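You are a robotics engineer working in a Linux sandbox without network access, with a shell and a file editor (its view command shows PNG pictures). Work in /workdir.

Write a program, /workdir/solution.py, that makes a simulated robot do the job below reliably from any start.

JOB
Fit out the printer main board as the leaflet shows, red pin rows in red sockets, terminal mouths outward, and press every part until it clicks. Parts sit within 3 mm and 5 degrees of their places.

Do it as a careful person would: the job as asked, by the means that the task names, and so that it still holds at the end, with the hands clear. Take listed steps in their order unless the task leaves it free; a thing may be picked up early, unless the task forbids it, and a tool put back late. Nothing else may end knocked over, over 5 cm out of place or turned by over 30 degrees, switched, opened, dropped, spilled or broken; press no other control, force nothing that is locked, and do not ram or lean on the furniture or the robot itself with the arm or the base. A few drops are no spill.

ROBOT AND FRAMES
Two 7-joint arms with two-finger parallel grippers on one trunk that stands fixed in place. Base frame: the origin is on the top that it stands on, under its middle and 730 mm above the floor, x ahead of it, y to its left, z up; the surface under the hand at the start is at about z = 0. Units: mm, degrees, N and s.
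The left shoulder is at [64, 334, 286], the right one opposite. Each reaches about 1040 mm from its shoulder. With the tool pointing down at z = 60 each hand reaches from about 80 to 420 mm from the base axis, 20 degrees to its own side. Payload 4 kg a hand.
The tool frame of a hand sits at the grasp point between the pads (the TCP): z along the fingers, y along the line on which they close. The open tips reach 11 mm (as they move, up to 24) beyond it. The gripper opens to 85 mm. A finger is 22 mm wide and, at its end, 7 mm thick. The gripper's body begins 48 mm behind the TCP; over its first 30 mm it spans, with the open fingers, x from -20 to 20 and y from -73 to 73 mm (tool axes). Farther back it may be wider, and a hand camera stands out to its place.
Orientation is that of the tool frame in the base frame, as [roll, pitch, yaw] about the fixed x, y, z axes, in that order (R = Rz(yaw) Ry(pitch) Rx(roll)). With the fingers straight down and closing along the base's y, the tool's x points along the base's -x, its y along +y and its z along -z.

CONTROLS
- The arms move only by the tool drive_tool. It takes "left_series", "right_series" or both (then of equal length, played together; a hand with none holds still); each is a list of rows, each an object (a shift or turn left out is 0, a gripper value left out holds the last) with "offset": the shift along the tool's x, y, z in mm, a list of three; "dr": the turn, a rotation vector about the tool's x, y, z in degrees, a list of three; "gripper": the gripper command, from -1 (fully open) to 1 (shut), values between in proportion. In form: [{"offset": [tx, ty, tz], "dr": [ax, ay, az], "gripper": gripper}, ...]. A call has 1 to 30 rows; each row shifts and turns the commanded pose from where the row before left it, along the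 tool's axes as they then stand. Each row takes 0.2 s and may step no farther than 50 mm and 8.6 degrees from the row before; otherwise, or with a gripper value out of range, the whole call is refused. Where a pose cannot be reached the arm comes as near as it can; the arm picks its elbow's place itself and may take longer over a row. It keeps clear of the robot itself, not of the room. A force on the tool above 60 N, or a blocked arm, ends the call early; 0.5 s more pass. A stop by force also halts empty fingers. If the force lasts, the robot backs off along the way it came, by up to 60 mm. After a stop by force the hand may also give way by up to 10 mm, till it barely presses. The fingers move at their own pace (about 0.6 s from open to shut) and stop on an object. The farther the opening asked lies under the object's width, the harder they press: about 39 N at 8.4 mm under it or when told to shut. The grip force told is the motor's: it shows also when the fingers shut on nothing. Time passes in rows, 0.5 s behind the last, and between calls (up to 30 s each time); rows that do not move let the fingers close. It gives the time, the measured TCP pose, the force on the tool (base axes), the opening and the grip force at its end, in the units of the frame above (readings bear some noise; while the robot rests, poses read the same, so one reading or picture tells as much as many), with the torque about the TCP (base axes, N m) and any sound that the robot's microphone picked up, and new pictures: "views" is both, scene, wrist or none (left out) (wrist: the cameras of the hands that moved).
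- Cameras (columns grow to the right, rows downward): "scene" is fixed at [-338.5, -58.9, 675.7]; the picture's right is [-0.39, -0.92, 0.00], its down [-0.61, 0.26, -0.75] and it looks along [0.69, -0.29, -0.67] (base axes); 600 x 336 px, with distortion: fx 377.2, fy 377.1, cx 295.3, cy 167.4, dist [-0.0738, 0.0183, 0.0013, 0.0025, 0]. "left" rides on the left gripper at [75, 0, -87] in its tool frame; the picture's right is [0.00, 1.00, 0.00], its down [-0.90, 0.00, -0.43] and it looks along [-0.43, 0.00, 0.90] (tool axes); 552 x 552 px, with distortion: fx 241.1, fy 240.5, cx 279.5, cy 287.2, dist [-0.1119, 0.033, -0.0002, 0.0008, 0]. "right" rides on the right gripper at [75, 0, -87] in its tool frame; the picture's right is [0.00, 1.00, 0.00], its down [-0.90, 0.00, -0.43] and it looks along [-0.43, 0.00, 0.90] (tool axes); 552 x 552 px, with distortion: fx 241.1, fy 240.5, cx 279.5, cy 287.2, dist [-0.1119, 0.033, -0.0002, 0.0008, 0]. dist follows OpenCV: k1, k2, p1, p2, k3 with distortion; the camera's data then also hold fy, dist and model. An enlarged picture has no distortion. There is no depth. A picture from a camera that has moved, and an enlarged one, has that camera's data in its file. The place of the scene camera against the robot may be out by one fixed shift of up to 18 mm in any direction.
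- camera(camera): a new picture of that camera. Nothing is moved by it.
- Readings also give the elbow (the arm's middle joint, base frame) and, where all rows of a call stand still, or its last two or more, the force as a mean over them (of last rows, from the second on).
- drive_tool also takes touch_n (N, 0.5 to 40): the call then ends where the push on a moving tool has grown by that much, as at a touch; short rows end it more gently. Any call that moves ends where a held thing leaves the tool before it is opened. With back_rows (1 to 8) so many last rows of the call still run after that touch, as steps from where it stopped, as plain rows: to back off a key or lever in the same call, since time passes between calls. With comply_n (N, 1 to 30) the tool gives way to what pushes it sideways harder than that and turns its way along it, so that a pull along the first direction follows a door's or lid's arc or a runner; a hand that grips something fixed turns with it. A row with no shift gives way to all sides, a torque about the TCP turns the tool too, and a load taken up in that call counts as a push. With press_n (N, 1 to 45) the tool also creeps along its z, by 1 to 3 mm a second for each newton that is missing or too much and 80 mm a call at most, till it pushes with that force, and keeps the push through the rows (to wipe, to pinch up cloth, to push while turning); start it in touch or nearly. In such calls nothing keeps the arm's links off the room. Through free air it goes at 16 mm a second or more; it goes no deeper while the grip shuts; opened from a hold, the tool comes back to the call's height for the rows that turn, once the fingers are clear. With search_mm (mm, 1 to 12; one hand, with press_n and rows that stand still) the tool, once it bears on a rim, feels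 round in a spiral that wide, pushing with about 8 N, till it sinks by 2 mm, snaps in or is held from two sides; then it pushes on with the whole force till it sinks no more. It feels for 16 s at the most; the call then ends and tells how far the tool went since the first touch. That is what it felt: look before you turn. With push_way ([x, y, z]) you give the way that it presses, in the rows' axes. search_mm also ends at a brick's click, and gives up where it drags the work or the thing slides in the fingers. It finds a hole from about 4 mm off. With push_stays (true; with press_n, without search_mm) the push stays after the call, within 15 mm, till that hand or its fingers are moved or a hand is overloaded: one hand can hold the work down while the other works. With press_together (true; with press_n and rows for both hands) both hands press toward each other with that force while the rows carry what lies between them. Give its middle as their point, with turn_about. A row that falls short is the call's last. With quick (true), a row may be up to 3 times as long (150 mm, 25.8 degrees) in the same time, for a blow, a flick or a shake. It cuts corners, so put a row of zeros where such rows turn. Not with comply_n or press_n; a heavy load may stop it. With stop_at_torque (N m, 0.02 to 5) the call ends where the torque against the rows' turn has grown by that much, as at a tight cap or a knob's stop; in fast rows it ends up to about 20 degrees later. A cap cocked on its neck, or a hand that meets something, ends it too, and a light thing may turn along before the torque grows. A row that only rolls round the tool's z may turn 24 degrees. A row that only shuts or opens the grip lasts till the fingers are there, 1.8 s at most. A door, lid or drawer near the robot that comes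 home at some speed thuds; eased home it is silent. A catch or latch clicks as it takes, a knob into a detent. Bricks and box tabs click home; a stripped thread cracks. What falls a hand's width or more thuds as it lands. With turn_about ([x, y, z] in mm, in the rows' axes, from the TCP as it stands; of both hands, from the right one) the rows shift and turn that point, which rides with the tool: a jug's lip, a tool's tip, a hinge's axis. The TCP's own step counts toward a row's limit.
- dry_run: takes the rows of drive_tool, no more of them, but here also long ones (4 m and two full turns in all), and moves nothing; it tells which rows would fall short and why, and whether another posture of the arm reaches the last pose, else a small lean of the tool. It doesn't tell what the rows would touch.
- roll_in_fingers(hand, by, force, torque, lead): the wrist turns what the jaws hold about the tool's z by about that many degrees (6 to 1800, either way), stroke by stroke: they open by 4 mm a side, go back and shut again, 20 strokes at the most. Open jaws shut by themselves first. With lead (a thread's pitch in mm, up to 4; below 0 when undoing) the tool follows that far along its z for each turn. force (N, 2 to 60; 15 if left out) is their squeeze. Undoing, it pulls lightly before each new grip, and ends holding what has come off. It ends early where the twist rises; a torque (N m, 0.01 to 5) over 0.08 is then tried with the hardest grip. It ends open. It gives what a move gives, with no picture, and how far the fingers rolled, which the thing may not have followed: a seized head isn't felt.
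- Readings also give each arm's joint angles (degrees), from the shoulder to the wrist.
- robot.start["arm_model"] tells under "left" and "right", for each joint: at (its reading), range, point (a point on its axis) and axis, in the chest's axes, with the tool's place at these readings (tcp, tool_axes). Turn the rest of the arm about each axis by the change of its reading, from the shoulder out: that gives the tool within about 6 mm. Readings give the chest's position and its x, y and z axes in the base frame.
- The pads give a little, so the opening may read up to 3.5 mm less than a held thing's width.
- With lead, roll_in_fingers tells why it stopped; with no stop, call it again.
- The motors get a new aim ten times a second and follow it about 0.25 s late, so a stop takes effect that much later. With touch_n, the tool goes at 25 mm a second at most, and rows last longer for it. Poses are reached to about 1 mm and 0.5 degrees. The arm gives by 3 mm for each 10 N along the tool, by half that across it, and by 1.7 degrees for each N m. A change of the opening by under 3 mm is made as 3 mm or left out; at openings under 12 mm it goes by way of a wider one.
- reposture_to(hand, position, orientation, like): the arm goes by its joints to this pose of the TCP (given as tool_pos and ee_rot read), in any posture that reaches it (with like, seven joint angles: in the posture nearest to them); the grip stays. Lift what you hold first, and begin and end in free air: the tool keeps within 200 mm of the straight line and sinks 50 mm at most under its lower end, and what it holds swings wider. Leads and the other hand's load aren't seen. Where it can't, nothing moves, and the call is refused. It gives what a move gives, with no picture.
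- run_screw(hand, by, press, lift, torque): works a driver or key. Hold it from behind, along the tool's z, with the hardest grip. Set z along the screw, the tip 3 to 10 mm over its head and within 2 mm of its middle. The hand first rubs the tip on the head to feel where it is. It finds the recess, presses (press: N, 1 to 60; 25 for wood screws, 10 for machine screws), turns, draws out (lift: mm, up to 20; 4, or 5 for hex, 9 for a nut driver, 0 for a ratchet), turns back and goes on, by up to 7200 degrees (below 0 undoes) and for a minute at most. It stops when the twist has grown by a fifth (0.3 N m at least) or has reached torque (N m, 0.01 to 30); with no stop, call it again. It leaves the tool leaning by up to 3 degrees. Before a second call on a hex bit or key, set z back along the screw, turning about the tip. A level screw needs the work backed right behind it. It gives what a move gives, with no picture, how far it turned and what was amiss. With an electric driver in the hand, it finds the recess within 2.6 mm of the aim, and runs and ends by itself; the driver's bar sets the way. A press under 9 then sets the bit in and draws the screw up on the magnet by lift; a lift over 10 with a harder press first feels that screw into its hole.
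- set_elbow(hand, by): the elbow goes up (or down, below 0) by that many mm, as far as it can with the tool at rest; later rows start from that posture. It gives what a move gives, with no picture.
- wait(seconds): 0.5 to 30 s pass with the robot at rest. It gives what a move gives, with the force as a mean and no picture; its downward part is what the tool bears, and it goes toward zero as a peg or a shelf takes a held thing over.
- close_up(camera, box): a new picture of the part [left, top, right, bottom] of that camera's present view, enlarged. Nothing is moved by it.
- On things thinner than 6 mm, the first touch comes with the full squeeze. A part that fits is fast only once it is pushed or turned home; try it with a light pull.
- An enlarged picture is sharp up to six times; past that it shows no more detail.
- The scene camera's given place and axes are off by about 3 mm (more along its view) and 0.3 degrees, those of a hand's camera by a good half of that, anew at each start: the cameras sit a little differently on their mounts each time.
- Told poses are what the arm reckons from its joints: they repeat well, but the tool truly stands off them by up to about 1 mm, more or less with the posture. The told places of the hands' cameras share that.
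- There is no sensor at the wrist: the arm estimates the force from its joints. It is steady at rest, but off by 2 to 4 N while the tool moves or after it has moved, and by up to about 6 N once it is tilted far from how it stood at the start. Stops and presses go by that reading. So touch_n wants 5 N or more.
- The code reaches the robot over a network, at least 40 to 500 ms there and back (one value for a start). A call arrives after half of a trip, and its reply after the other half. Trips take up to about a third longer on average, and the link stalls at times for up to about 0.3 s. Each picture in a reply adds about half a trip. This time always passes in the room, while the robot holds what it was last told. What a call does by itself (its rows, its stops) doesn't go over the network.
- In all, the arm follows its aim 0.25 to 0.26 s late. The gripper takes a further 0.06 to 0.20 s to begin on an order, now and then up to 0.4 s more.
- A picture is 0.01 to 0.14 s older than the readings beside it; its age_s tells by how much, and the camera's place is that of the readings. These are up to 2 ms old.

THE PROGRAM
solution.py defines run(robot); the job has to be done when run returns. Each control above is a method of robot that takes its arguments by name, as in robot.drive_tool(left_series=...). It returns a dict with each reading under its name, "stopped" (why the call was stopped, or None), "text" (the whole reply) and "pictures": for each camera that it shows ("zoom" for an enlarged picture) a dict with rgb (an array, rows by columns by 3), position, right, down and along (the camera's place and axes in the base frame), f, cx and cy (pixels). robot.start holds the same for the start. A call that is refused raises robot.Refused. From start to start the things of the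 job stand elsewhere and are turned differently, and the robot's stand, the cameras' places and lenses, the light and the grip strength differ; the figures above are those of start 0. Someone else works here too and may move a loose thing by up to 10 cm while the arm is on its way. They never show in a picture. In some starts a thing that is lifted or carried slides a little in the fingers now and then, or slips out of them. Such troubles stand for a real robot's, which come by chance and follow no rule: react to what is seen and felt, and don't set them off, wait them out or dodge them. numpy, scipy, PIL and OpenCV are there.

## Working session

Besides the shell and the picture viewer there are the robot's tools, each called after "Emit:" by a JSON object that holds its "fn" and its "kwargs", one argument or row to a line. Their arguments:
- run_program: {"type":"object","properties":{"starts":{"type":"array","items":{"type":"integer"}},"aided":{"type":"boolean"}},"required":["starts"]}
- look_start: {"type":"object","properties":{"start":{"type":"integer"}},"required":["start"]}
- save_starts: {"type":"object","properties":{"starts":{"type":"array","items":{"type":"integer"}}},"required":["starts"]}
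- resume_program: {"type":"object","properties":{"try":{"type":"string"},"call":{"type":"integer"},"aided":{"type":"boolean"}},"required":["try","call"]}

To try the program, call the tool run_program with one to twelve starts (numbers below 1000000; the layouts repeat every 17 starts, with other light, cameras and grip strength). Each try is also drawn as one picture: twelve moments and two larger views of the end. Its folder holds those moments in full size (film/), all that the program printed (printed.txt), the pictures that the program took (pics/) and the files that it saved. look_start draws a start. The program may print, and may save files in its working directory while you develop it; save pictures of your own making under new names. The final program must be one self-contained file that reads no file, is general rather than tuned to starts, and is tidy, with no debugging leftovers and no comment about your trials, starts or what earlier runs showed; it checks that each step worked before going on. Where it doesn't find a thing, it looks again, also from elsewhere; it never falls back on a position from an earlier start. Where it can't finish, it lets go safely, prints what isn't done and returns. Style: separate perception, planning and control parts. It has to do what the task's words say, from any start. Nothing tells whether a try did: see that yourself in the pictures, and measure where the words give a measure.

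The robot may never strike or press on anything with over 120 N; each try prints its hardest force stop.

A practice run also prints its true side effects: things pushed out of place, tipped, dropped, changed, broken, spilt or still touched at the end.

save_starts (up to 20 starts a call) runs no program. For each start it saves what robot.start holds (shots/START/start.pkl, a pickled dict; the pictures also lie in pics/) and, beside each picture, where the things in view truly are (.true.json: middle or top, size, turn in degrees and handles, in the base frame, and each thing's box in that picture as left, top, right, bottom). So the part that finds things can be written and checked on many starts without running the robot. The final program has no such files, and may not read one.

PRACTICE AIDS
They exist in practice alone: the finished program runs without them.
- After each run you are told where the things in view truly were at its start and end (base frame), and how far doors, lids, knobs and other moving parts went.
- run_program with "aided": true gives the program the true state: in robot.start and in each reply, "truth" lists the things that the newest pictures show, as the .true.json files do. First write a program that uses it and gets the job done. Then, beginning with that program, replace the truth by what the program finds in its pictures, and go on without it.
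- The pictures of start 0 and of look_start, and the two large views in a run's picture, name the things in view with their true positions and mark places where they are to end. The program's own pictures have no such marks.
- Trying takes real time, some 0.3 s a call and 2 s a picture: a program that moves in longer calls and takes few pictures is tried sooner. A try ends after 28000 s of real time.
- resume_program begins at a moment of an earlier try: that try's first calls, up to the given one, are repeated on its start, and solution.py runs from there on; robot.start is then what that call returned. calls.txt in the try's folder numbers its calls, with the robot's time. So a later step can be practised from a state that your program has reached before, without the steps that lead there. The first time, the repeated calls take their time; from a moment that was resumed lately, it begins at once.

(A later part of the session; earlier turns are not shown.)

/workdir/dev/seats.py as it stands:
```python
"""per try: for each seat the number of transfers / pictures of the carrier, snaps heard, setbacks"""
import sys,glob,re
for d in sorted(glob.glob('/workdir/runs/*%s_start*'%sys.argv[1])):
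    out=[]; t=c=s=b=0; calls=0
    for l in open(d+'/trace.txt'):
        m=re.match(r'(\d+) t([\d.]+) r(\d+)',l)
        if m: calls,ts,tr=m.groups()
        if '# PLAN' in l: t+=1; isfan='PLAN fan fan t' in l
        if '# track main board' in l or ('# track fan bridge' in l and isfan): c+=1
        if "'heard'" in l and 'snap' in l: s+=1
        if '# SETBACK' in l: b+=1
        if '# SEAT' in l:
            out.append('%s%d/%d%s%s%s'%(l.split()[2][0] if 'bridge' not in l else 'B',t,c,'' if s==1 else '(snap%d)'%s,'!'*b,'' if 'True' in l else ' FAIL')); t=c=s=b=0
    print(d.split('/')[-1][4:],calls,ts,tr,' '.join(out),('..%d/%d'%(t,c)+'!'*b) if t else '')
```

```bash
cd /workdir/dev; python3 seats.py 026; ls ../runs/026_start81 ../runs/026_start81/film
```

```text
start69 653 1487.2 5881 s2/2 s3/2 s3/2 s3/2 s3/2 r1/3 r2/2 y2/2 g2/2 o2/2 B1/3 f1/2 
start71 659 1410.2 5848 s1/3 s3/2 s3/2 s3/2 s3/2 r1/2 r2/2 y2/2 g2/2 o2/2 B1/2 f1/2 
start72 762 1775.7 6669 s4/2!! s3/2 s2/2 s4/2! s4/3!! r1/2 r4/3! y1/2 g2/2 o3/2 B1/2 f1/2 
start73 682 1492.1 5764 s2/2 s2/2 s3/2 s4/2 s3/2 r1/2 r1/2 y1/2 g4/2!! o2/2 B1/2 f1/2 
start75 759 1680.8 6320 s2/2 s3/2 s3/2 s3/2 s3/2 r2/2!! r3/2!! y3/3!!!! g3/2 o2/2 B1/2 f1/4 
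start77 626 1238.7 5501 s3/2 s3/2 s2/2 s3/2 s3/2 r1/2 r1/2 y2/2 g2/2 o2/2 B1/2 f1/2 
start78 765 1778.1 6707 s2/2 s4/2!! s3/2 s3/2 s3/2 r2/2 r3/2!! y1/2 g2/2 o6/2!!!! B1/2 f1/2 
start79 766 1598.9 6177 s2/2 s2/2 s4/2!! s3/2 s4/2! r1/2 r2/2 y3/2 g3/2 o2/2 B2/3!! f1/2 
start80 595 1354.5 5643 s1/2 s2/2 s3/2 s3/2 s3/2 r1/3 r1/2 y1/2 g2/2 o3/2 B1/2 f1/2 
start81 841 1965.5 7001 s2/2 s3/2!! s4/3! s3/8 s4/2 r2/2 r2/2 y2/2 g2/3! o3/2 B1/3 f1/2 
start83 781 1902.5 6993 s2/2 s2/2 s2/2 s3/2 s2/2 r1/2 r8/2!! y1/2 g3/2 o5/2!!!! B1/2 f1/2 
start84 730 1586.8 6414 s2/2 s2/2 s5/2!! s3/2 s3/2 r1/2 r2/2 y3/2 g2/2 o3/2 B2/3!! f1/2 
../runs/026_start81:
calls.txt
film
film.png
keep.pkl
pics
printed.txt
solution.py
texts.txt
trace.txt

../runs/026_start81/film:
00_0s.png
01_85s.png
02_245s.png
03_449s.png
04_667s.png
05_818s.png
06_1010s.png
07_1392s.png
08_1523s.png
09_1684s.png
10_1799s.png
11_1966s.png
```

View /workdir/runs/026_start81/film.png

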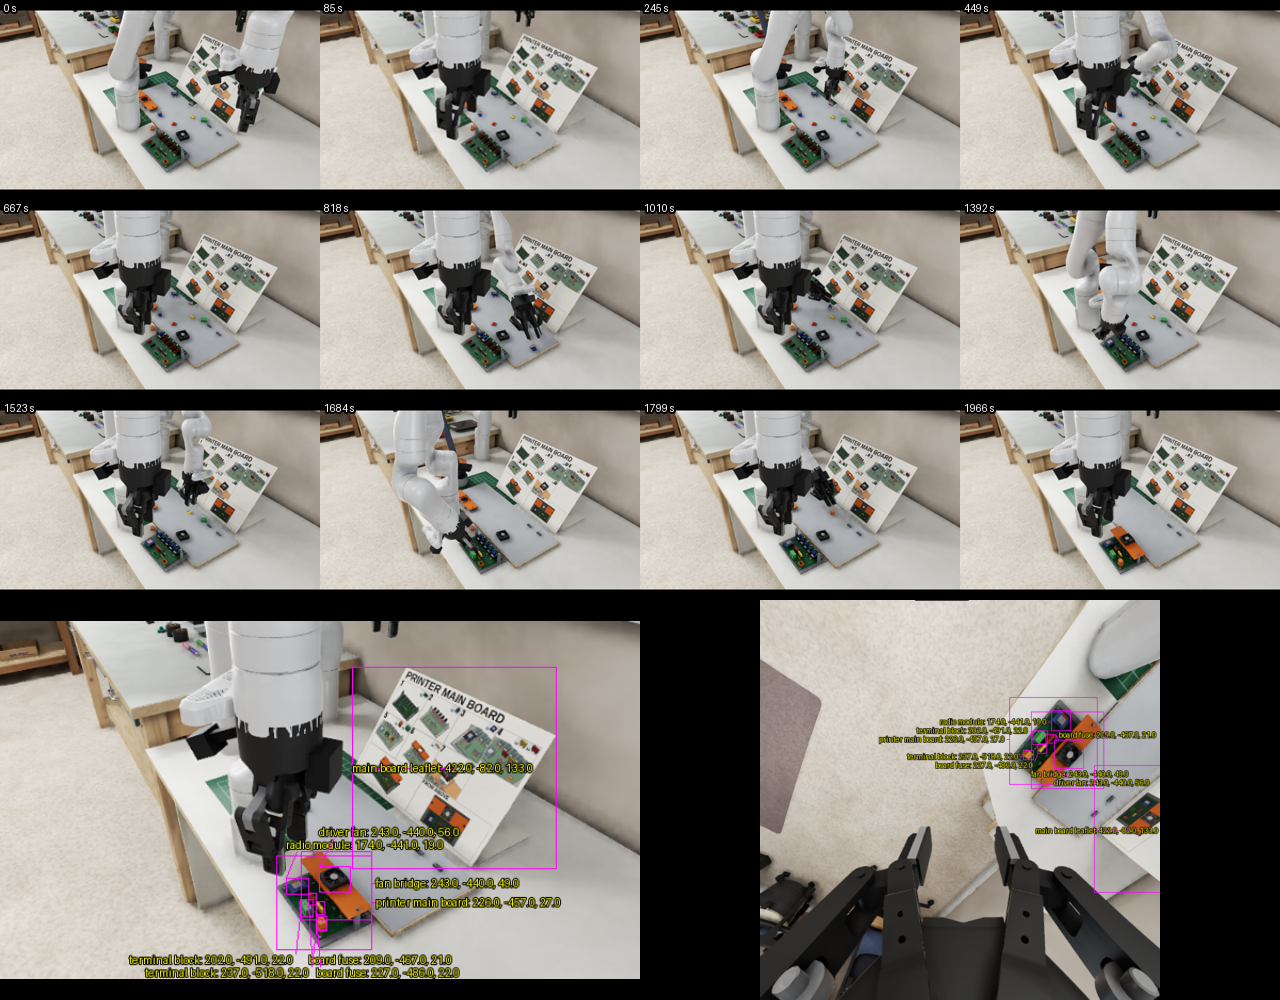

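```bash
cd /workdir; ls runs/026_start81/pics | tail -8; grep -c "" runs/026_start81/texts.txt; grep -h "^heard" runs/026_*/texts.txt | sed 's/[0-9.]\+/N/g' | sort | uniq -c | sort -rn | head -20; cat dev/seats.py
```

```text
857_scene.json
857_scene.png
864_zoom.json
864_zoom.png
871_zoom.json
871_zoom.png
880_zoom.json
880_zoom.png
13823
    144 heard: snap
"""per try: for each seat the number of transfers / pictures of the carrier, snaps heard, setbacks"""
import sys,glob,re
for d in sorted(glob.glob('/workdir/runs/*%s_start*'%sys.argv[1])):
    out=[]; t=c=s=b=0; calls=0
    for l in open(d+'/trace.txt'):
        m=re.match(r'(\d+) t([\d.]+) r(\d+)',l)
        if m: calls,ts,tr=m.groups()
        if '# PLAN' in l: t+=1; isfan='PLAN fan fan t' in l
        if '# track main board' in l or ('# track fan bridge' in l and isfan): c+=1
        if "'heard'" in l and 'snap' in l: s+=1
        if '# SETBACK' in l: b+=1
        if '# SEAT' in l:
            out.append('%s%d/%d%s%s%s'%(l.split()[2][0] if 'bridge' not in l else 'B',t,c,'' if s==1 else '(snap%d)'%s,'!'*b,'' if 'True' in l else ' FAIL')); t=c=s=b=0
    print(d.split('/')[-1][4:],calls,ts,tr,' '.join(out),('..%d/%d'%(t,c)+'!'*b) if t else '')
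```

```bash
cd /workdir; cat src/05_boxes.py src/07_shape.py src/10_robot.py src/20_view.py
```

```text
class Boxes:
    """A set of oriented boxes: middles, rotations and half sizes."""

    def __init__(self, middle=(), rotation=(), half=()):
        self.middle = np.asarray(middle, float).reshape(-1, 3)
        self.rotation = np.asarray(rotation, float).reshape(-1, 3, 3)
        self.half = np.asarray(half, float).reshape(-1, 3)

    @classmethod
    def spanning(cls, spans):
        """From rows of (x0, x1, y0, y1, z0, z1)."""
        s = np.sort(np.asarray(spans, float).reshape(-1, 3, 2), axis=2)
        return cls(s.mean(axis=2), np.tile(np.eye(3), (len(s), 1, 1)), (s[:, :, 1] - s[:, :, 0]) / 2)

    @classmethod
    def column(cls, x, y, radius, z0, z1):
        """Four crossed boxes that cover an upright cylinder."""
        half = [radius, radius * np.sin(np.pi / 8), (z1 - z0) / 2]
        return cls([[x, y, (z0 + z1) / 2]] * 4, turns(2, np.arange(4) * np.pi / 4), [half] * 4)

    def __len__(self):
        return len(self.middle)

    def __add__(self, other):
        return Boxes(np.vstack([self.middle, other.middle]), np.vstack([self.rotation, other.rotation]),
                     np.vstack([self.half, other.half]))

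    def __getitem__(self, which):
        return Boxes(self.middle[which], self.rotation[which], self.half[which])

    def at(self, T):
        """The boxes carried to a pose, or to each of a stack of poses."""
        T = np.asarray(T).reshape(-1, 1, 4, 4)
        R = T[..., :3, :3]
        middle = (R @ self.middle[..., None])[..., 0] + T[..., :3, 3]
        return Boxes(middle, R @ self.rotation, np.tile(self.half, (len(T), 1)))

    def grown(self, by):
        return Boxes(self.middle, self.rotation, self.half + by)

    def corners(self):
        signs = np.array(list(itertools.product((-1, 1), repeat=3)))
        local = signs[None] * self.half[:, None]
        return (local @ self.rotation.transpose(0, 2, 1) + self.middle[:, None]).reshape(-1, 3)

    def distances(self, points):
        """Distance of each point to each box (zero inside)."""
        points = np.reshape(points, (-1, 3))
        local = (points[None] - self.middle[:, None]) @ self.rotation
        return np.linalg.norm(np.maximum(np.abs(local) - self.half[:, None], 0), axis=2).T

    def clearances(self, other, far=20.0):
        """For each of these boxes, its least gap to the others (below 0 if they overlap), up to far."""
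        result = np.full(len(self), float(far))
        if not len(other) or not len(self):
            return result
        reach = np.linalg.norm(self.half, axis=1)
        i, j = np.nonzero(other.distances(self.middle) < reach[:, None] + far)
        if not len(i):
            return result
        back = self.rotation[i].transpose(0, 2, 1)
        R = back @ other.rotation[j]
        t = (back @ (other.middle[j] - self.middle[i])[..., None])[..., 0]
        a, b, size = self.half[i], other.half[j], np.abs(R)
        gap = np.maximum((np.abs(t) - a - (size @ b[..., None])[..., 0]).max(axis=1),
                         (np.abs(t[:, None] @ R) - a[:, None] @ size - b[:, None])[:, 0].max(axis=1))
        n, p = [1, 2, 0], [2, 0, 1]
        cross = (np.abs(t[:, p, None] * R[:, n] - t[:, n, None] * R[:, p])
                 - a[:, n, None] * size[:, p] - a[:, p, None] * size[:, n]
                 - b[:, None, n] * size[:, :, p] - b[:, None, p] * size[:, :, n])
        length = np.sqrt(np.maximum(1 - R ** 2, 0))
        cross = np.where(length > 0.02, cross / np.maximum(length, 0.02), -np.inf)
        np.minimum.at(result, i, np.maximum(gap, cross.max(axis=(1, 2))))
        return result

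    def entries(self, origin, directions):
        """Where rays origin + t * direction enter each box: t (inf if they miss), rays by boxes."""
        start = ((origin - self.middle)[:, None] @ self.rotation)
        way = directions[None] @ self.rotation
        with np.errstate(divide="ignore", invalid="ignore"):
            step = 1 / np.where(np.abs(way) < 1e-9, 1e-9, way)
        centre, spread = -start * step, np.abs(step) * self.half[:, None]
        near, far = centre - spread, centre + spread
        near = np.maximum(np.maximum(near[..., 0], near[..., 1]), near[..., 2])
        far = np.minimum(np.minimum(far[..., 0], far[..., 1]), far[..., 2])
        return np.where((near < far) & (near > 0), near, np.inf).T


OPEN = -1
RED, ORANGE, YELLOW, GOLD, LIME, GREEN, BLUE, NAVY, BLACK, GREY, WHITE = range(11)


def spread_directions(count):
    """Directions spread evenly over the sphere."""
    z = 1 - (2 * np.arange(count) + 1) / count
    around = np.arange(count) * np.pi * (3 - np.sqrt(5))
    return np.stack([np.sqrt(1 - z ** 2) * np.cos(around), np.sqrt(1 - z ** 2) * np.sin(around), z], axis=1)


DIRECTIONS = spread_directions(150)


class Shape:
    """A rigid thing made of coloured boxes, with sample points on its edges and faces.

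    A piece is (colour, x0, x1, y0, y1, z0, z1); the edges of vague pieces are not looked for.
    """

    def __init__(self, sharp, vague=(), spacing=1.0, skin_points=560):
        pieces, self.skin_points = list(sharp) + list(vague), skin_points
        self.colours = np.array([piece[0] for piece in pieces])
        self.boxes = Boxes.spanning([piece[1:] for piece in pieces])
        corners = self.boxes.corners()
        self.low, self.high = corners.min(axis=0), corners.max(axis=0)
        self.middle = (self.low + self.high) / 2
        self.radius = float(np.linalg.norm(corners - self.middle, axis=1).max())
        self.sample_edges(len(sharp), spacing)

    def colour_at(self, points):
        """The colour of the piece that holds each point, or OPEN."""
        inside = self.boxes.distances(points) == 0
        return np.where(inside.any(axis=1), self.colours[inside.argmax(axis=1)], OPEN)

    def first_hits(self, eye, directions):
        """Range and colour of what rays from the eye meet, all in the shape's frame."""
        entries = self.boxes.entries(eye, directions)
        ranges = entries.min(axis=1)
        return ranges, np.where(np.isfinite(ranges), self.colours[entries.argmin(axis=1)], OPEN)

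    def sample_edges(self, count, spacing):
        rows = []
        for box, axis, b, c in itertools.product(range(count), range(3), (-1, 1), (-1, 1)):
            n = int(round(2 * self.boxes.half[box, axis] / spacing))
            rows += [(box, axis, *np.roll([(2 * i + 1) / n - 1, b, c], axis)) for i in range(n)]
        rows = np.array(rows)
        box, axis = rows[:, 0].astype(int), rows[:, 1].astype(int)
        points = self.boxes.middle[box] + rows[:, 2:] * self.boxes.half[box]
        around = np.stack([b * np.eye(3)[(axis + 1) % 3] + c * np.eye(3)[(axis + 2) % 3]
                           for b, c in ((1, 1), (1, -1), (-1, -1), (-1, 1))], axis=1)
        seen = self.colour_at(points[:, None] + 0.004 * around).reshape(-1, 4)
        free = seen == OPEN
        one_colour = np.where(free, 99, seen).min(axis=1) == seen.max(axis=1)
        real = free.any(axis=1) & ~((free.sum(axis=1) == 2) & one_colour)
        self.edge_points, self.edge_ways = points[real], np.eye(3)[axis[real]]
        self.edge_probes = (points + 0.03 * unit((around * free[..., None]).sum(axis=1)))[real]

    def skin(self):
        """Points spread over the surface: places, area vectors, colours, and from where each shows."""
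        count, half = self.skin_points, self.boxes.half
        areas = np.repeat(4 * half.prod(axis=1, keepdims=True) / half, 2, axis=1).ravel()
        shares = areas ** 0.8 / np.sum(areas ** 0.8)
        face = np.searchsorted(np.cumsum(shares), (np.arange(count) + 0.5) / count)
        box, normals = face // 6, np.eye(3)[face % 6 // 2] * (face % 2 * 2 - 1)[:, None]
        steps = (np.arange(count)[:, None] * [0.8191725, 0.6710436, 0.5497005] + 0.4) % 1 * 2 - 1
        points = self.boxes.middle[box] + np.where(normals != 0, normals, steps) * half[box]
        bare = self.colour_at(points + 0.01 * normals) == OPEN
        points, normals, colours = points[bare], normals[bare], self.colours[box[bare]]
        shows = []
        for eye in self.middle + DIRECTIONS * 12 * self.radius:
            sight = points + 0.02 * normals - eye
            hidden = self.first_hits(eye, unit(sight))[0] < np.linalg.norm(sight, axis=1)
            shows.append(~hidden | (np.sum(sight * normals, axis=1) > 0))
        return points, normals * (areas / shares / count)[face[bare], None], colours, np.array(shows)


# ======================================================================
# What is known beforehand: the robot and its cell
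# ======================================================================

HANDS = ("left", "right")
FULL_OPENING = 85.0
PAD_HALF_WIDTH, PAD_LENGTH, PAD_THICKNESS = 11.0, 37.5, 7.5
CAMERA_MOUNT = frame(np.array([[0, 1, 0], [-0.9026, 0, -0.4305], [-0.4305, 0, 0.9026]]).T, (75, 0, -87.4))
BENCH = frame(turn(Z, -45))        # x runs along the wall behind the bench, y toward it
WALL_CLEAR_TO = 415.0              # the whiteboard's tray stands out to here
LEAFLET_CLEAR_AT = 295.0           # open fingers pass over the leaflet's top here
SURVEY_HEIGHT = 335.0              # the hands are well above anything on the bench here
PARKED = {"left": frame(pointing_down(225), (250, 150, 350)), "right": frame(pointing_down(170), (230, -670, 340))}


def on_bench(u, v, z):
    return apply(BENCH, np.stack(np.broadcast_arrays(u, v, z), axis=-1))


def tip_reach(opening):
    """How far the finger tips lie beyond the TCP; the fingers swing on an arc."""
    return np.sqrt(57.15 ** 2 - (opening / 2 - 4.9) ** 2) - 32.5


def both_sides(spans):
    return spans + [(x0, x1, -y0, -y1, z0, z1) for x0, x1, y0, y1, z0, z1 in spans]


def pad_boxes(narrow, wide=None):
    """The space the pads sweep between two openings, in the tool frame."""
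    wide = narrow if wide is None else wide
    tip = max(tip_reach(narrow), tip_reach(wide))
    return Boxes.spanning(both_sides([(-PAD_HALF_WIDTH, PAD_HALF_WIDTH, narrow / 2, wide / 2 + PAD_THICKNESS,
                                       tip_reach(wide) - PAD_LENGTH, tip)]))


def finger_boxes(narrow, wide=None):
    wide = narrow if wide is None else wide
    tip, inner, outer = tip_reach(narrow), narrow / 2, wide / 2
    return pad_boxes(narrow, wide) + Boxes.spanning(both_sides([
        (-7.5, 7.5, inner + 7, outer + 13.5, tip - 40, tip - 6.5),
        (-14.5, 14.5, inner, outer + 20, tip - 62, tip_reach(wide) - 36),
        (-14.5, 14.5, inner, outer + 33, tip - 62, tip_reach(wide) - 43)]))


HAND_BODY = Boxes.spanning([
    (-20, 20, -56, 56, -75, -37), (-20, 20, -73, 73, -100, -50),
    (-38, 38, -27, 27, -260, -98), (-27, 27, -38, 38, -260, -98),
    (-56, -30, -14, 14, -123, -81), (63, 100, -15, 15, -118, -80),
    (30, 80, -46, 46, -172, -105)]).grown(4)
HAND_BALLS = np.array([(0, 0, -235, 45), (20, 0, -160, 68), (0, 0, -85, 75), (82, 0, -98, 28), (0, 0, -15, 50)], float)


def hand_boxes(narrow, wide=None):
    return finger_boxes(narrow, wide) + HAND_BODY


def cell_boxes():
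    """The wall, the shelf on it with its brace, the next bench and the trunk."""
    wall = Boxes.spanning([(-1500, 1500, WALL_CLEAR_TO, 900, -100, 1500), (-1500, -295, 80, 900, 735, 1500),
                           (-1500, -335, 140, 900, 600, 735), (-1500, -335, -320, 900, -100, 350)]).at(BENCH)
    pole = Boxes.spanning([(-24, 24, -24, 24, 0, 660), (-70, 90, -90, 90, 620, 800)])
    trunk = (Boxes.column(0, 0, 50, 0, 80) + Boxes.spanning([(-100, 80, -32, 32, 76, 112)])
             + pole.at(frame(turn(Y, -14), (0, 0, 100))))
    return wall + trunk.grown(5)


# ======================================================================
# Perception: pictures and colours
# ======================================================================

# colour: hue, its spread, least saturation, least brightness
HUES = {RED: (0, 11, 0.32, 0.07), ORANGE: (23.5, 11.5, 0.28, 0.08), YELLOW: (50, 11, 0.36, 0.20),
        GOLD: (42, 14, 0.33, 0.08), LIME: (125, 16, 0.28, 0.07), GREEN: (137, 25, 0.17, 0.04),
        BLUE: (218, 15, 0.50, 0.08), NAVY: (225, 16, 0.31, 0.08)}


def ramp(value, middle, width):
    return np.clip((value - middle) / width + 0.5, 0, 1)


class View:
    """A picture without distortion, with the pose of the camera that took it."""

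    def __init__(self, picture):
        self.rgb, self.f, self.centre = picture["rgb"], float(picture["f"]), np.array([picture["cx"], picture["cy"]], float)
        axes = np.stack([picture["right"], picture["down"], picture["along"]], axis=1)
        self.pose = frame(Rotation.from_matrix(axes).as_matrix(), picture["position"])
        self.arms = Boxes()         # all of the robot that may show

    @property
    def eye(self):
        return self.pose[:3, 3]

    def local(self, points):
        return (np.asarray(points, float) - self.eye) @ self.pose[:3, :3]

    def project(self, points):
        p = self.local(points)
        return self.centre + self.f * p[..., :2] / np.maximum(p[..., 2:], 1e-3)

    def rays(self, pixels):
        xy = (np.asarray(pixels, float) - self.centre) / self.f
        return unit(np.concatenate([xy, np.ones(xy.shape[:-1] + (1,))], axis=-1) @ self.pose[:3, :3].T)

    def on_level(self, pixels, z):
        """Where the pixels' rays meet the level z."""
        rays = self.rays(pixels)
        return self.eye + rays * ((z - self.eye[2]) / np.minimum(rays[..., 2:], -1e-3))

    def inside(self, pixels, border=0):
        rows, columns = self.rgb.shape[:2]
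        u, v = pixels[..., 0], pixels[..., 1]
        return (u >= border) & (v >= border) & (u <= columns - 1 - border) & (v <= rows - 1 - border)

    def scale(self, point):
        """Pixels to the millimetre at a point."""
        return self.f / self.local(point)[..., 2]

    def covered(self, boxes):
        """Mask of the pixels that boxes in front of the camera cover."""
        rows, columns = self.rgb.shape[:2]
        pixels = np.stack(np.meshgrid(np.arange(1, columns, 3), np.arange(1, rows, 3)), axis=-1)
        rays = self.rays(pixels.reshape(-1, 2))
        mask = np.zeros(len(rays), bool)
        for i, (middle, half) in enumerate(zip(boxes.middle - self.eye, boxes.half)):
            toward = np.nonzero((rays @ middle) ** 2 >= middle @ middle - half @ half)[0]
            mask[toward] |= np.isfinite(boxes[[i]].entries(self.eye, rays[toward])[:, 0])
        return cv2.resize(mask.reshape(pixels.shape[:2]).astype(np.uint8), (columns, rows), interpolation=cv2.INTER_NEAREST) > 0

    def smooth(self):
        """The picture with less grain, and with its light parts at a standard brightness."""
        picture = cv2.GaussianBlur(self.rgb.astype(np.float32) / 255, (0, 0), 0.7)
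        return picture * np.float32(np.clip(0.75 / np.percentile(picture[::4, ::4].max(axis=2), 80), 0.85, 1.5))

    def sample(self, picture, points):
        """A picture's values where points in space show, and whether they show in it at all."""
        pixels = self.project(points)
        shown = self.inside(pixels) & (self.local(points)[..., 2] > 10)
        u, v = np.moveaxis(np.where(shown[..., None], pixels + 0.5, 0).astype(int), -1, 0)
        return picture[v, u], shown


class HandView(View):
    """A view from a hand's camera, whose told pose is corrected for how the camera sits on its mount."""

    def __init__(self, picture, mount_error, opening, hand=None):
        super().__init__(picture)
        self.hand, self.told, self.tool = hand, self.pose, self.pose @ inverse(CAMERA_MOUNT)
        self.arms = self.fingers = finger_boxes(opening).grown(0.4).at(self.tool)
        self.correct(mount_error)

    def correct(self, mount_error):
        self.pose = self.told @ mount_error


def undistorted(picture):
    lens = np.array([[picture["f"], 0, picture["cx"]], [0, picture["f"], picture["cy"]], [0, 0, 1]], float)
    return {**picture, "rgb": cv2.undistort(picture["rgb"], lens, np.array(picture["dist"], float))}


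def likeness(rgb, colour):
    """From 0 to 1, how much each pixel looks like a colour."""
    hsv = cv2.cvtColor(np.ascontiguousarray(rgb, np.float32).reshape(-1, 1, 3), cv2.COLOR_RGB2HSV)
    hue, saturation, value = np.moveaxis(hsv.reshape(np.shape(rgb)), -1, 0)
    if colour in HUES:
        middle, spread, pale, dark = HUES[colour]
        if colour in (ORANGE, YELLOW):
            hue = hue - 20 * (np.minimum(value, 0.82) - 0.65)       # these turn yellower in bright light
        off = np.abs((hue - middle + 180) % 360 - 180)
        return ramp(-off, -spread, 6) * ramp(saturation, pale, 0.16) * ramp(value, dark, dark)
    if colour == BLACK:
        return ramp(-value, -0.40, 0.16) * ramp(-saturation * value, -0.09, 0.06)
    return ramp(-saturation, -0.24, 0.12) * ramp(value, 0.3 if colour == GREY else 0.42, 0.2)
```

```bash
cd /workdir; cat src/40_kin.py src/45_motion.py src/47_sight.py
```

```text
# ======================================================================
# Planning: kinematics
# ======================================================================

class Kinematics:
    """Closed-form kinematics of one arm, built from the robot's own description of it."""

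    def __init__(self, model, chest):
        points = np.array(model["point"] + [model["tcp"]], float)
        axes = unit(model["axis"])
        tool = np.array(model["tool_axes"], float).T
        for i, reading in enumerate(model["at"]):
            R = turn(axes[i], -reading)
            points[i + 1:] = (points[i + 1:] - points[i]) @ R.T + points[i]
            axes[i + 1:] = axes[i + 1:] @ R.T
            tool = R @ tool
        self.sign = np.round(axes.sum(axis=1))
        self.limits = np.radians(model["range"])
        self.shoulder = np.array([points[0, 0], points[0, 1], points[1, 2]]) + chest
        self.upper = points[3, 2] - points[1, 2]
        self.fore = points[5, 2] - points[3, 2]
        self.hand = points[7, 2] - points[5, 2]
        self.side_upper = points[2, 1] - points[0, 1]
        self.side_fore = points[6, 1] - points[2, 1]
        self.mount = np.round(tool)

    def forward(self, q):
        """Elbow, wrist and tool pose for a stack of postures (radians)."""
        a = np.atleast_2d(q) * self.sign
        R = turns(2, a[:, 0]) @ turns(1, a[:, 1])
        elbow = self.shoulder + R @ np.array([0, self.side_upper, self.upper])
        R = R @ turns(2, a[:, 2]) @ turns(1, a[:, 3])
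        wrist = elbow + R @ np.array([0, self.side_fore, self.fore])
        R = R @ turns(2, a[:, 4]) @ turns(1, a[:, 5]) @ turns(2, a[:, 6]) @ self.mount
        T = np.tile(np.eye(4), (len(a), 1, 1))
        T[:, :3, :3], T[:, :3, 3] = R, wrist + R[:, :, 2] * self.hand
        return elbow, wrist, T

    def backward(self, T, twists):
        """For each of a stack of tool poses, the postures that reach it with these twists of the upper arm, or NaN."""
        T = np.reshape(T, (-1, 1, 4, 4))
        x, y, z = np.moveaxis(T[..., :3, 3] - T[..., :3, 2] * self.hand - self.shoulder, -1, 0)
        a3 = np.tile(np.repeat(np.asarray(twists, float) * self.sign[2], 4), (len(T), 1))
        back = np.tile([1, 1, -1, -1], len(twists))
        flip = np.tile([1, -1, 1, -1], len(twists))
        c3, s3 = np.cos(a3), np.sin(a3)
        d1, d2, L1, L2 = self.side_upper, self.side_fore, self.upper, self.fore
        A, B = 2 * L1 * L2, 2 * d1 * L2 * s3
        C = x ** 2 + y ** 2 + z ** 2 - L1 ** 2 - L2 ** 2 - d1 ** 2 - d2 ** 2 - 2 * d1 * d2 * c3
        with np.errstate(invalid="ignore"):
            a4 = np.arctan2(B, A) + np.arccos(C / np.hypot(A, B))
            wx = L2 * np.sin(a4) * c3 - d2 * s3
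            wy = L2 * np.sin(a4) * s3 + d2 * c3 + d1
            wz = L1 + L2 * np.cos(a4)
            out = back * np.sqrt(x ** 2 + y ** 2 - wy ** 2)
        a2 = np.arctan2(out, z) - np.arctan2(wx, wz)
        a1 = np.arctan2(y, x) - np.arctan2(wy, out)
        R = turns(2, a1) @ turns(1, a2) @ turns(2, a3) @ turns(1, a4)
        M = R.swapaxes(-1, -2) @ (T[..., :3, :3] @ self.mount.T)
        a6 = flip * np.arccos(np.clip(M[..., 2, 2], -1, 1))
        a5 = np.arctan2(flip * M[..., 1, 2], flip * M[..., 0, 2])
        a7 = np.arctan2(flip * M[..., 2, 1], -flip * M[..., 2, 0])
        return (np.stack([a1, a2, a3, a4, a5, a6, a7], axis=-1) * self.sign + np.pi) % (2 * np.pi) - np.pi

    def margin(self, q):
        """Least room to a joint's stop, in degrees."""
        room = np.minimum(q - self.limits[:, 0], self.limits[:, 1] - q)
        return np.degrees(np.nan_to_num(room, nan=-1.0).min(axis=-1))


# ======================================================================
# Planning: collision-free postures and paths
# ======================================================================

TWISTS = np.radians(np.arange(-160, 161, 10.0))
TRAVEL_MARGIN = 8.0
# ways to try: their height, into how many pieces they are cut, and how many detours may be tried
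LOW_WAYS = (0, 1, 0), (90, 4, 0), (120, 4, 0), (120, 8, 40), (180, 6, 60)
ALL_WAYS = LOW_WAYS + ((340, 4, 100), (500, 2, 150))


def joint_travel(qa, qb):
    """A cost for going from one posture to another."""
    change = np.abs(qa - qb)
    return change.max(axis=-1) / 3 + change[..., :6].sum(axis=-1) / 5


class Reach:
    """Which postures of one arm are free, and paths between them."""

    def __init__(self, kinematics):
        self.kin = kinematics
        x, y, z = kinematics.shoulder
        self.base = Boxes.column(x, y, 53, 0, z + 50) + Boxes.column(x, y, 66, z - 110, z + 20)
        self.random = np.random.default_rng(0)

    def links(self, q):
        """Balls along the upper arm and the forearm, their radii, and the tool poses."""
        elbow, wrist, T = self.kin.forward(q)
        up, fore = np.array([0.2, 0.4, 0.6, 0.8, 1.0]), np.array([0.25, 0.5, 0.75, 1.0])
        shoulder = self.kin.shoulder
        balls = np.concatenate([shoulder + up[:, None] * (elbow - shoulder)[:, None],
                                elbow[:, None] + fore[:, None] * (wrist - elbow)[:, None]], axis=1)
        return balls, np.array([62, 58, 58, 62, 72, 60, 52, 50, 60.0]), T

    def limbs(self, q):
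        """Boxes around the arm without its hand, at one posture."""
        (elbow,), (wrist,), _ = self.kin.forward(q)
        return sum((Boxes.column(0, 0, radius, 20 - radius, np.linalg.norm(b - a) + 70).at(frame(aligning(Z, b - a), a))
                    for a, b, radius in ((self.kin.shoulder, elbow, 52), (elbow, wrist, 75))), self.base)

    def body(self, q):
        """The whole arm at one posture, as an obstacle for the other one."""
        return self.limbs(q) + hand_boxes(FULL_OPENING).at(self.kin.forward(q)[2]).grown(20)

    def slack(self, q, obstacles):
        """How much more room than they need the links have from the obstacles, and the hand from its own arm."""
        balls, radii, T = self.links(q)
        room = obstacles.distances(balls).min(axis=1).reshape(len(q), -1) - radii
        own = self.base.distances(balls[:, 6:]).min(axis=1).reshape(len(q), -1) - radii[6:]
        hand = HAND_BALLS[:, :3] @ T[:, :3, :3].transpose(0, 2, 1) + T[:, None, :3, 3]
        fold = (np.linalg.norm(hand[:, :, None] - balls[:, None, :4], axis=3)
                - HAND_BALLS[:, 3, None] - radii[:4]).min(axis=(1, 2))
        return np.minimum(np.minimum(room.min(axis=1), own.min(axis=1)) - TRAVEL_MARGIN, fold - 5)

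    def strain(self, q):
        """How awkward postures are: near a stop or a stretched wrist, or with the elbow swung out."""
        elbow, wrist, _ = self.kin.forward(q)
        line = unit(wrist - self.kin.shoulder)
        out = elbow - self.kin.shoulder
        out = unit(out - line * np.sum(out * line, axis=1, keepdims=True))
        up = unit(Z - line * line[:, 2:])
        swing = np.degrees(np.arccos(np.clip(np.sum(out * up, axis=1), -1, 1)))
        d = np.degrees(np.abs(q))
        return ((swing / 35) ** 2 + (np.maximum(25 - self.kin.margin(q), 0) / 14) ** 2
                + (np.maximum(25 - d[:, 5], 0) / 9) ** 2 + (np.maximum(30 - d[:, 3], 0) / 10) ** 2
                + (np.maximum(d[:, 2] - 90, 0) / 70) ** 2)

    def solutions(self, T, twists):
        """For each of a stack of tool poses, some postures and their strains, which are endless if they are of no use."""
        q = self.kin.backward(T, twists)
        usable = (self.kin.margin(q) > 4) & (np.abs(q[..., 5]) > np.radians(10)) & (q[..., 3] > np.radians(16))
        strains = np.full(usable.shape, np.inf)
        strains[usable] = self.strain(q[usable])
        return q, np.where(strains < 7, strains, np.inf)

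    def least_strains(self, T):
        """Roughly, the least strain with which each of a stack of tool poses is reached."""
        return self.solutions(T, TWISTS[4:-4:3])[1].min(axis=1)

    def postures(self, T, obstacles, near=None):
        """Free postures for a tool pose and their costs, the best first."""
        q, cost = self.solutions(T, TWISTS)
        q, cost = q[np.isfinite(cost)], cost[np.isfinite(cost)]
        if len(q):
            free = self.slack(q, obstacles) > 0
            q, cost = q[free], cost[free]
        if near is not None:
            cost = cost + joint_travel(q, near)
        order = np.argsort(cost)
        return q[order], cost[order]

    def follow(self, q, T):
        """The posture that a short straight move from q to the pose T ends in, or None."""
        found = self.kin.backward(T, q[2] + np.radians([0, -4, 4, -8, 8]))[0]
        found = found[(self.kin.margin(found) > 3) & (found[:, 3] > np.radians(10))]
        if not len(found):
            return None
        best = found[np.argmin(np.abs(found - q).sum(axis=1))]
        return best if np.abs(best - q).max() < np.radians(45) else None

    def swing_clear(self, qa, qb, obstacles, hand, ceiling):
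        """Whether the arm may go from one posture to another straight by its joints, its tool under a ceiling."""
        count = int(np.degrees(np.abs(qb - qa).max()) / 2) + 2
        q = qa + np.linspace(0, 1, count)[1:, None] * (qb - qa)
        T = self.kin.forward(np.vstack([qa, q]))[2]
        p = T[:, :3, 3]
        chord = unit(p[-1] - p[0])
        along = np.clip((p - p[0]) @ chord, 0, np.linalg.norm(p[-1] - p[0]))
        if (np.linalg.norm(p - p[0] - along[:, None] * chord, axis=1).max() > 120 or p[:, 2].max() > ceiling
                or p[:, 2].min() < min(p[0, 2], p[-1, 2]) - 25 or T[:, 2, 2].max() > 0.1):
            return False
        solid = obstacles + self.base
        first = hand.at(T[0]).clearances(solid, TRAVEL_MARGIN + 1).min()
        needed = np.minimum(TRAVEL_MARGIN, first - 0.5 + np.linalg.norm(p[1:] - p[0], axis=1) * 0.1)
        least_slack = min(0, self.slack(qa[None], obstacles)[0] - 0.5)
        for some in (slice(None, None, 4), slice(None)):
            room = hand.at(T[1:][some]).clearances(solid, TRAVEL_MARGIN + 1).reshape(-1, len(hand)).min(axis=1)
            if (room < needed[some]).any() or self.slack(q[some], obstacles).min() < least_slack:
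                return False
        return True

    def carried(self, q, place):
        """The posture q with its tool brought to a place by the shoulder and the elbow alone."""
        steps = np.eye(7)[[0, 1, 3]] * 0.01
        for _ in range(6):
            p = self.kin.forward(np.vstack([q, q + steps]))[2][:, :3, 3]
            q = q + np.clip(np.linalg.lstsq((p[1:] - p[0]).T, place - p[0], rcond=0.02)[0], -30, 30) @ steps
            q = np.clip(q, self.kin.limits[:, 0] + 0.08, self.kin.limits[:, 1] - 0.08)
        return q

    def via(self, qa, qb, share, height, obstacles, stray=0.0):
        """A free posture a share of the way from qa to qb, with the tool at a height on the straight line, or None.

        It may stray from that at random.
        """
        q = qa + share * (qb - qa) + self.random.normal(0, 0.5 * stray, 7)
        Ta, Tb, T = self.kin.forward(np.array([qa, qb, q]))[2]
        line = Ta + share * (Tb - Ta)
        place = (*(line[:2, 3] + self.random.normal(0, 120 * stray, 2)), max(line[2, 3], height))
        axis = line[:3, 2] - self.random.uniform(0, 2 * stray) * Z
        found = np.vstack([self.carried(q, place), self.postures(frame(aligning(T[:3, 2], axis) @ T[:3, :3], place), obstacles)[0]])
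        slack = self.slack(found, obstacles)
        costs = joint_travel(found, q) + np.maximum(15 - slack, 0) / 25 + 0.25 * (np.arange(len(found)) == 0)
        costs[(slack < 0) | (np.abs(found[:, 5]) < np.radians(7))] = np.inf
        return found[costs.argmin()] if np.isfinite(costs.min()) else None

    def path(self, qa, qb, obstacles, hand, ways=ALL_WAYS):
        """Postures to pass on the way from qa to qb, as low as may be; None if there is no way."""
        def clear(a, b):
            return self.swing_clear(a, b, obstacles, hand, top + 50)

        ends = self.kin.forward(np.array([qa, qb]))[2][:, 2, 3]
        for height, pieces, tries in ways:
            top = max(height, *ends)
            vias = [self.via(qa, qb, share, height, obstacles) for share in np.linspace(0, 1, pieces + 1) if height]
            way = [qa, *(q for q in vias if q is not None), qb]
            if not all(map(clear, way, way[1:])):
                strays = (self.via(qa, qb, self.random.uniform(), self.random.uniform(max(height - 200, 90), top + 20),
                                   obstacles, self.random.uniform(0.1, 1)) for _ in range(tries))
                way = tries and way_through(qa, qb, itertools.chain(vias, strays), clear)
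            if way:
                return shortened(way, clear)
        return None


def way_through(qa, qb, postures, clear):
    """Grow a tree of clear moves from each end toward one posture after another, until the two meet."""
    trees = [[[qa]], [[qb]]]
    for goal in (q for q in postures if q is not None):
        arrived = []
        for tree, free in zip(trees, (clear, lambda a, b: clear(b, a))):
            nearest = sorted(tree, key=lambda branch: np.linalg.norm(branch[-1] - goal))[:3]
            branch = next((branch for branch in nearest if free(branch[-1], goal)), None)
            if branch:
                tree.append(branch + [goal])
                arrived.append(tree[-1])
        if len(arrived) == 2:
            return arrived[0] + arrived[1][-2::-1]
    return None


def shortened(way, clear):
    """A way without its first posture, and without those that can be passed by."""
    kept, i = [], 0
    while i < len(way) - 1:
        i = next((j for j in range(len(way) - 1, i + 1, -1) if clear(way[i], way[j])), i + 1)
        kept.append(way[i])
    return kept
# ======================================================================
# Planning: where to look from
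# ======================================================================

# the tool's lean, and the angle from the tool's axis at which the place is seen
STANCES = ((0, 0), (0, 15), (0, 30), (0, -14), (-15, 30), (20, -12), (-25, 20), (25, 25), (-35, 5), (40, 25))


def camera_toward(place, yaw, lean, angle, distance):
    """The tool pose whose camera sees a place from a distance."""
    R = pointing_down(yaw, lean)
    return frame(R, place - R @ (CAMERA_MOUNT[:3, 3] + distance * turn(Y, -angle) @ Z))


def in_sight(eye, place, spread, obstacles):
    """The share of a patch around a place that the obstacles leave visible."""
    across = aligning(Z, eye - place)[:, :2].T * spread
    targets = place + np.vstack([np.zeros(3), across, -across])
    sight = targets - eye
    return np.mean(obstacles.entries(eye, unit(sight)).min(axis=1) > np.linalg.norm(sight, axis=1) - spread - 4)


def is_hidden(thing, tool, opening, obstacles):
    """Whether the fingers or other things hide most of a thing from the camera of a hand at a pose."""
    eye = apply(tool, CAMERA_MOUNT[:3, 3])
    return in_sight(eye, thing.middle, thing.kind.shape.radius / 3, obstacles + finger_boxes(opening).at(tool)) < 0.5


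def viewpoints(reach, now, place, spread, distance, obstacles, unexplored, hand, earlier=(), slant=25, normal=None):
    """Postures that look at a place with their costs, the best first.

    Earlier views are to be complemented, and one of two opposite faces is to show if their normal is given.
    """
    solid, found = obstacles + reach.base, []
    for (lean, angle), yaw in itertools.product(STANCES, range(15, 360, 30)):
        for farther in (0, 50, 120):
            T = camera_toward(place, yaw, lean, angle, distance + farther)
            if hand.at(T).clearances(solid + unexplored, 15).min() > 12:
                break
        else:
            continue
        eye = apply(T, CAMERA_MOUNT[:3, 3])
        way = unit(eye - place)
        cost = farther / 40 + ((np.degrees(np.arccos(way[2])) - slant) / 20) ** 2
        cost += 12 * (1 - in_sight(eye, place, spread, solid + hand.at(T)))
        if normal is not None:
            cost += (max(0.65 - abs(way @ normal), 0) / 0.06) ** 2
        for view in earlier:
            parallax = np.degrees(np.arccos(np.clip(way @ unit(view.eye - place), -1, 1)))
            cost += (max(50 - parallax, 0) / 12) ** 2
        found.append((cost, T))
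    options = []
    for cost, T in sorted(found, key=lambda option: option[0]):
        if options and cost > min(option[0] for option in options) + 1:
            break
        postures, costs = reach.postures(T, obstacles + unexplored, now)
        if len(postures):
            options.append((cost + costs[0], postures[0]))
    return sorted(options, key=lambda option: option[0])
```

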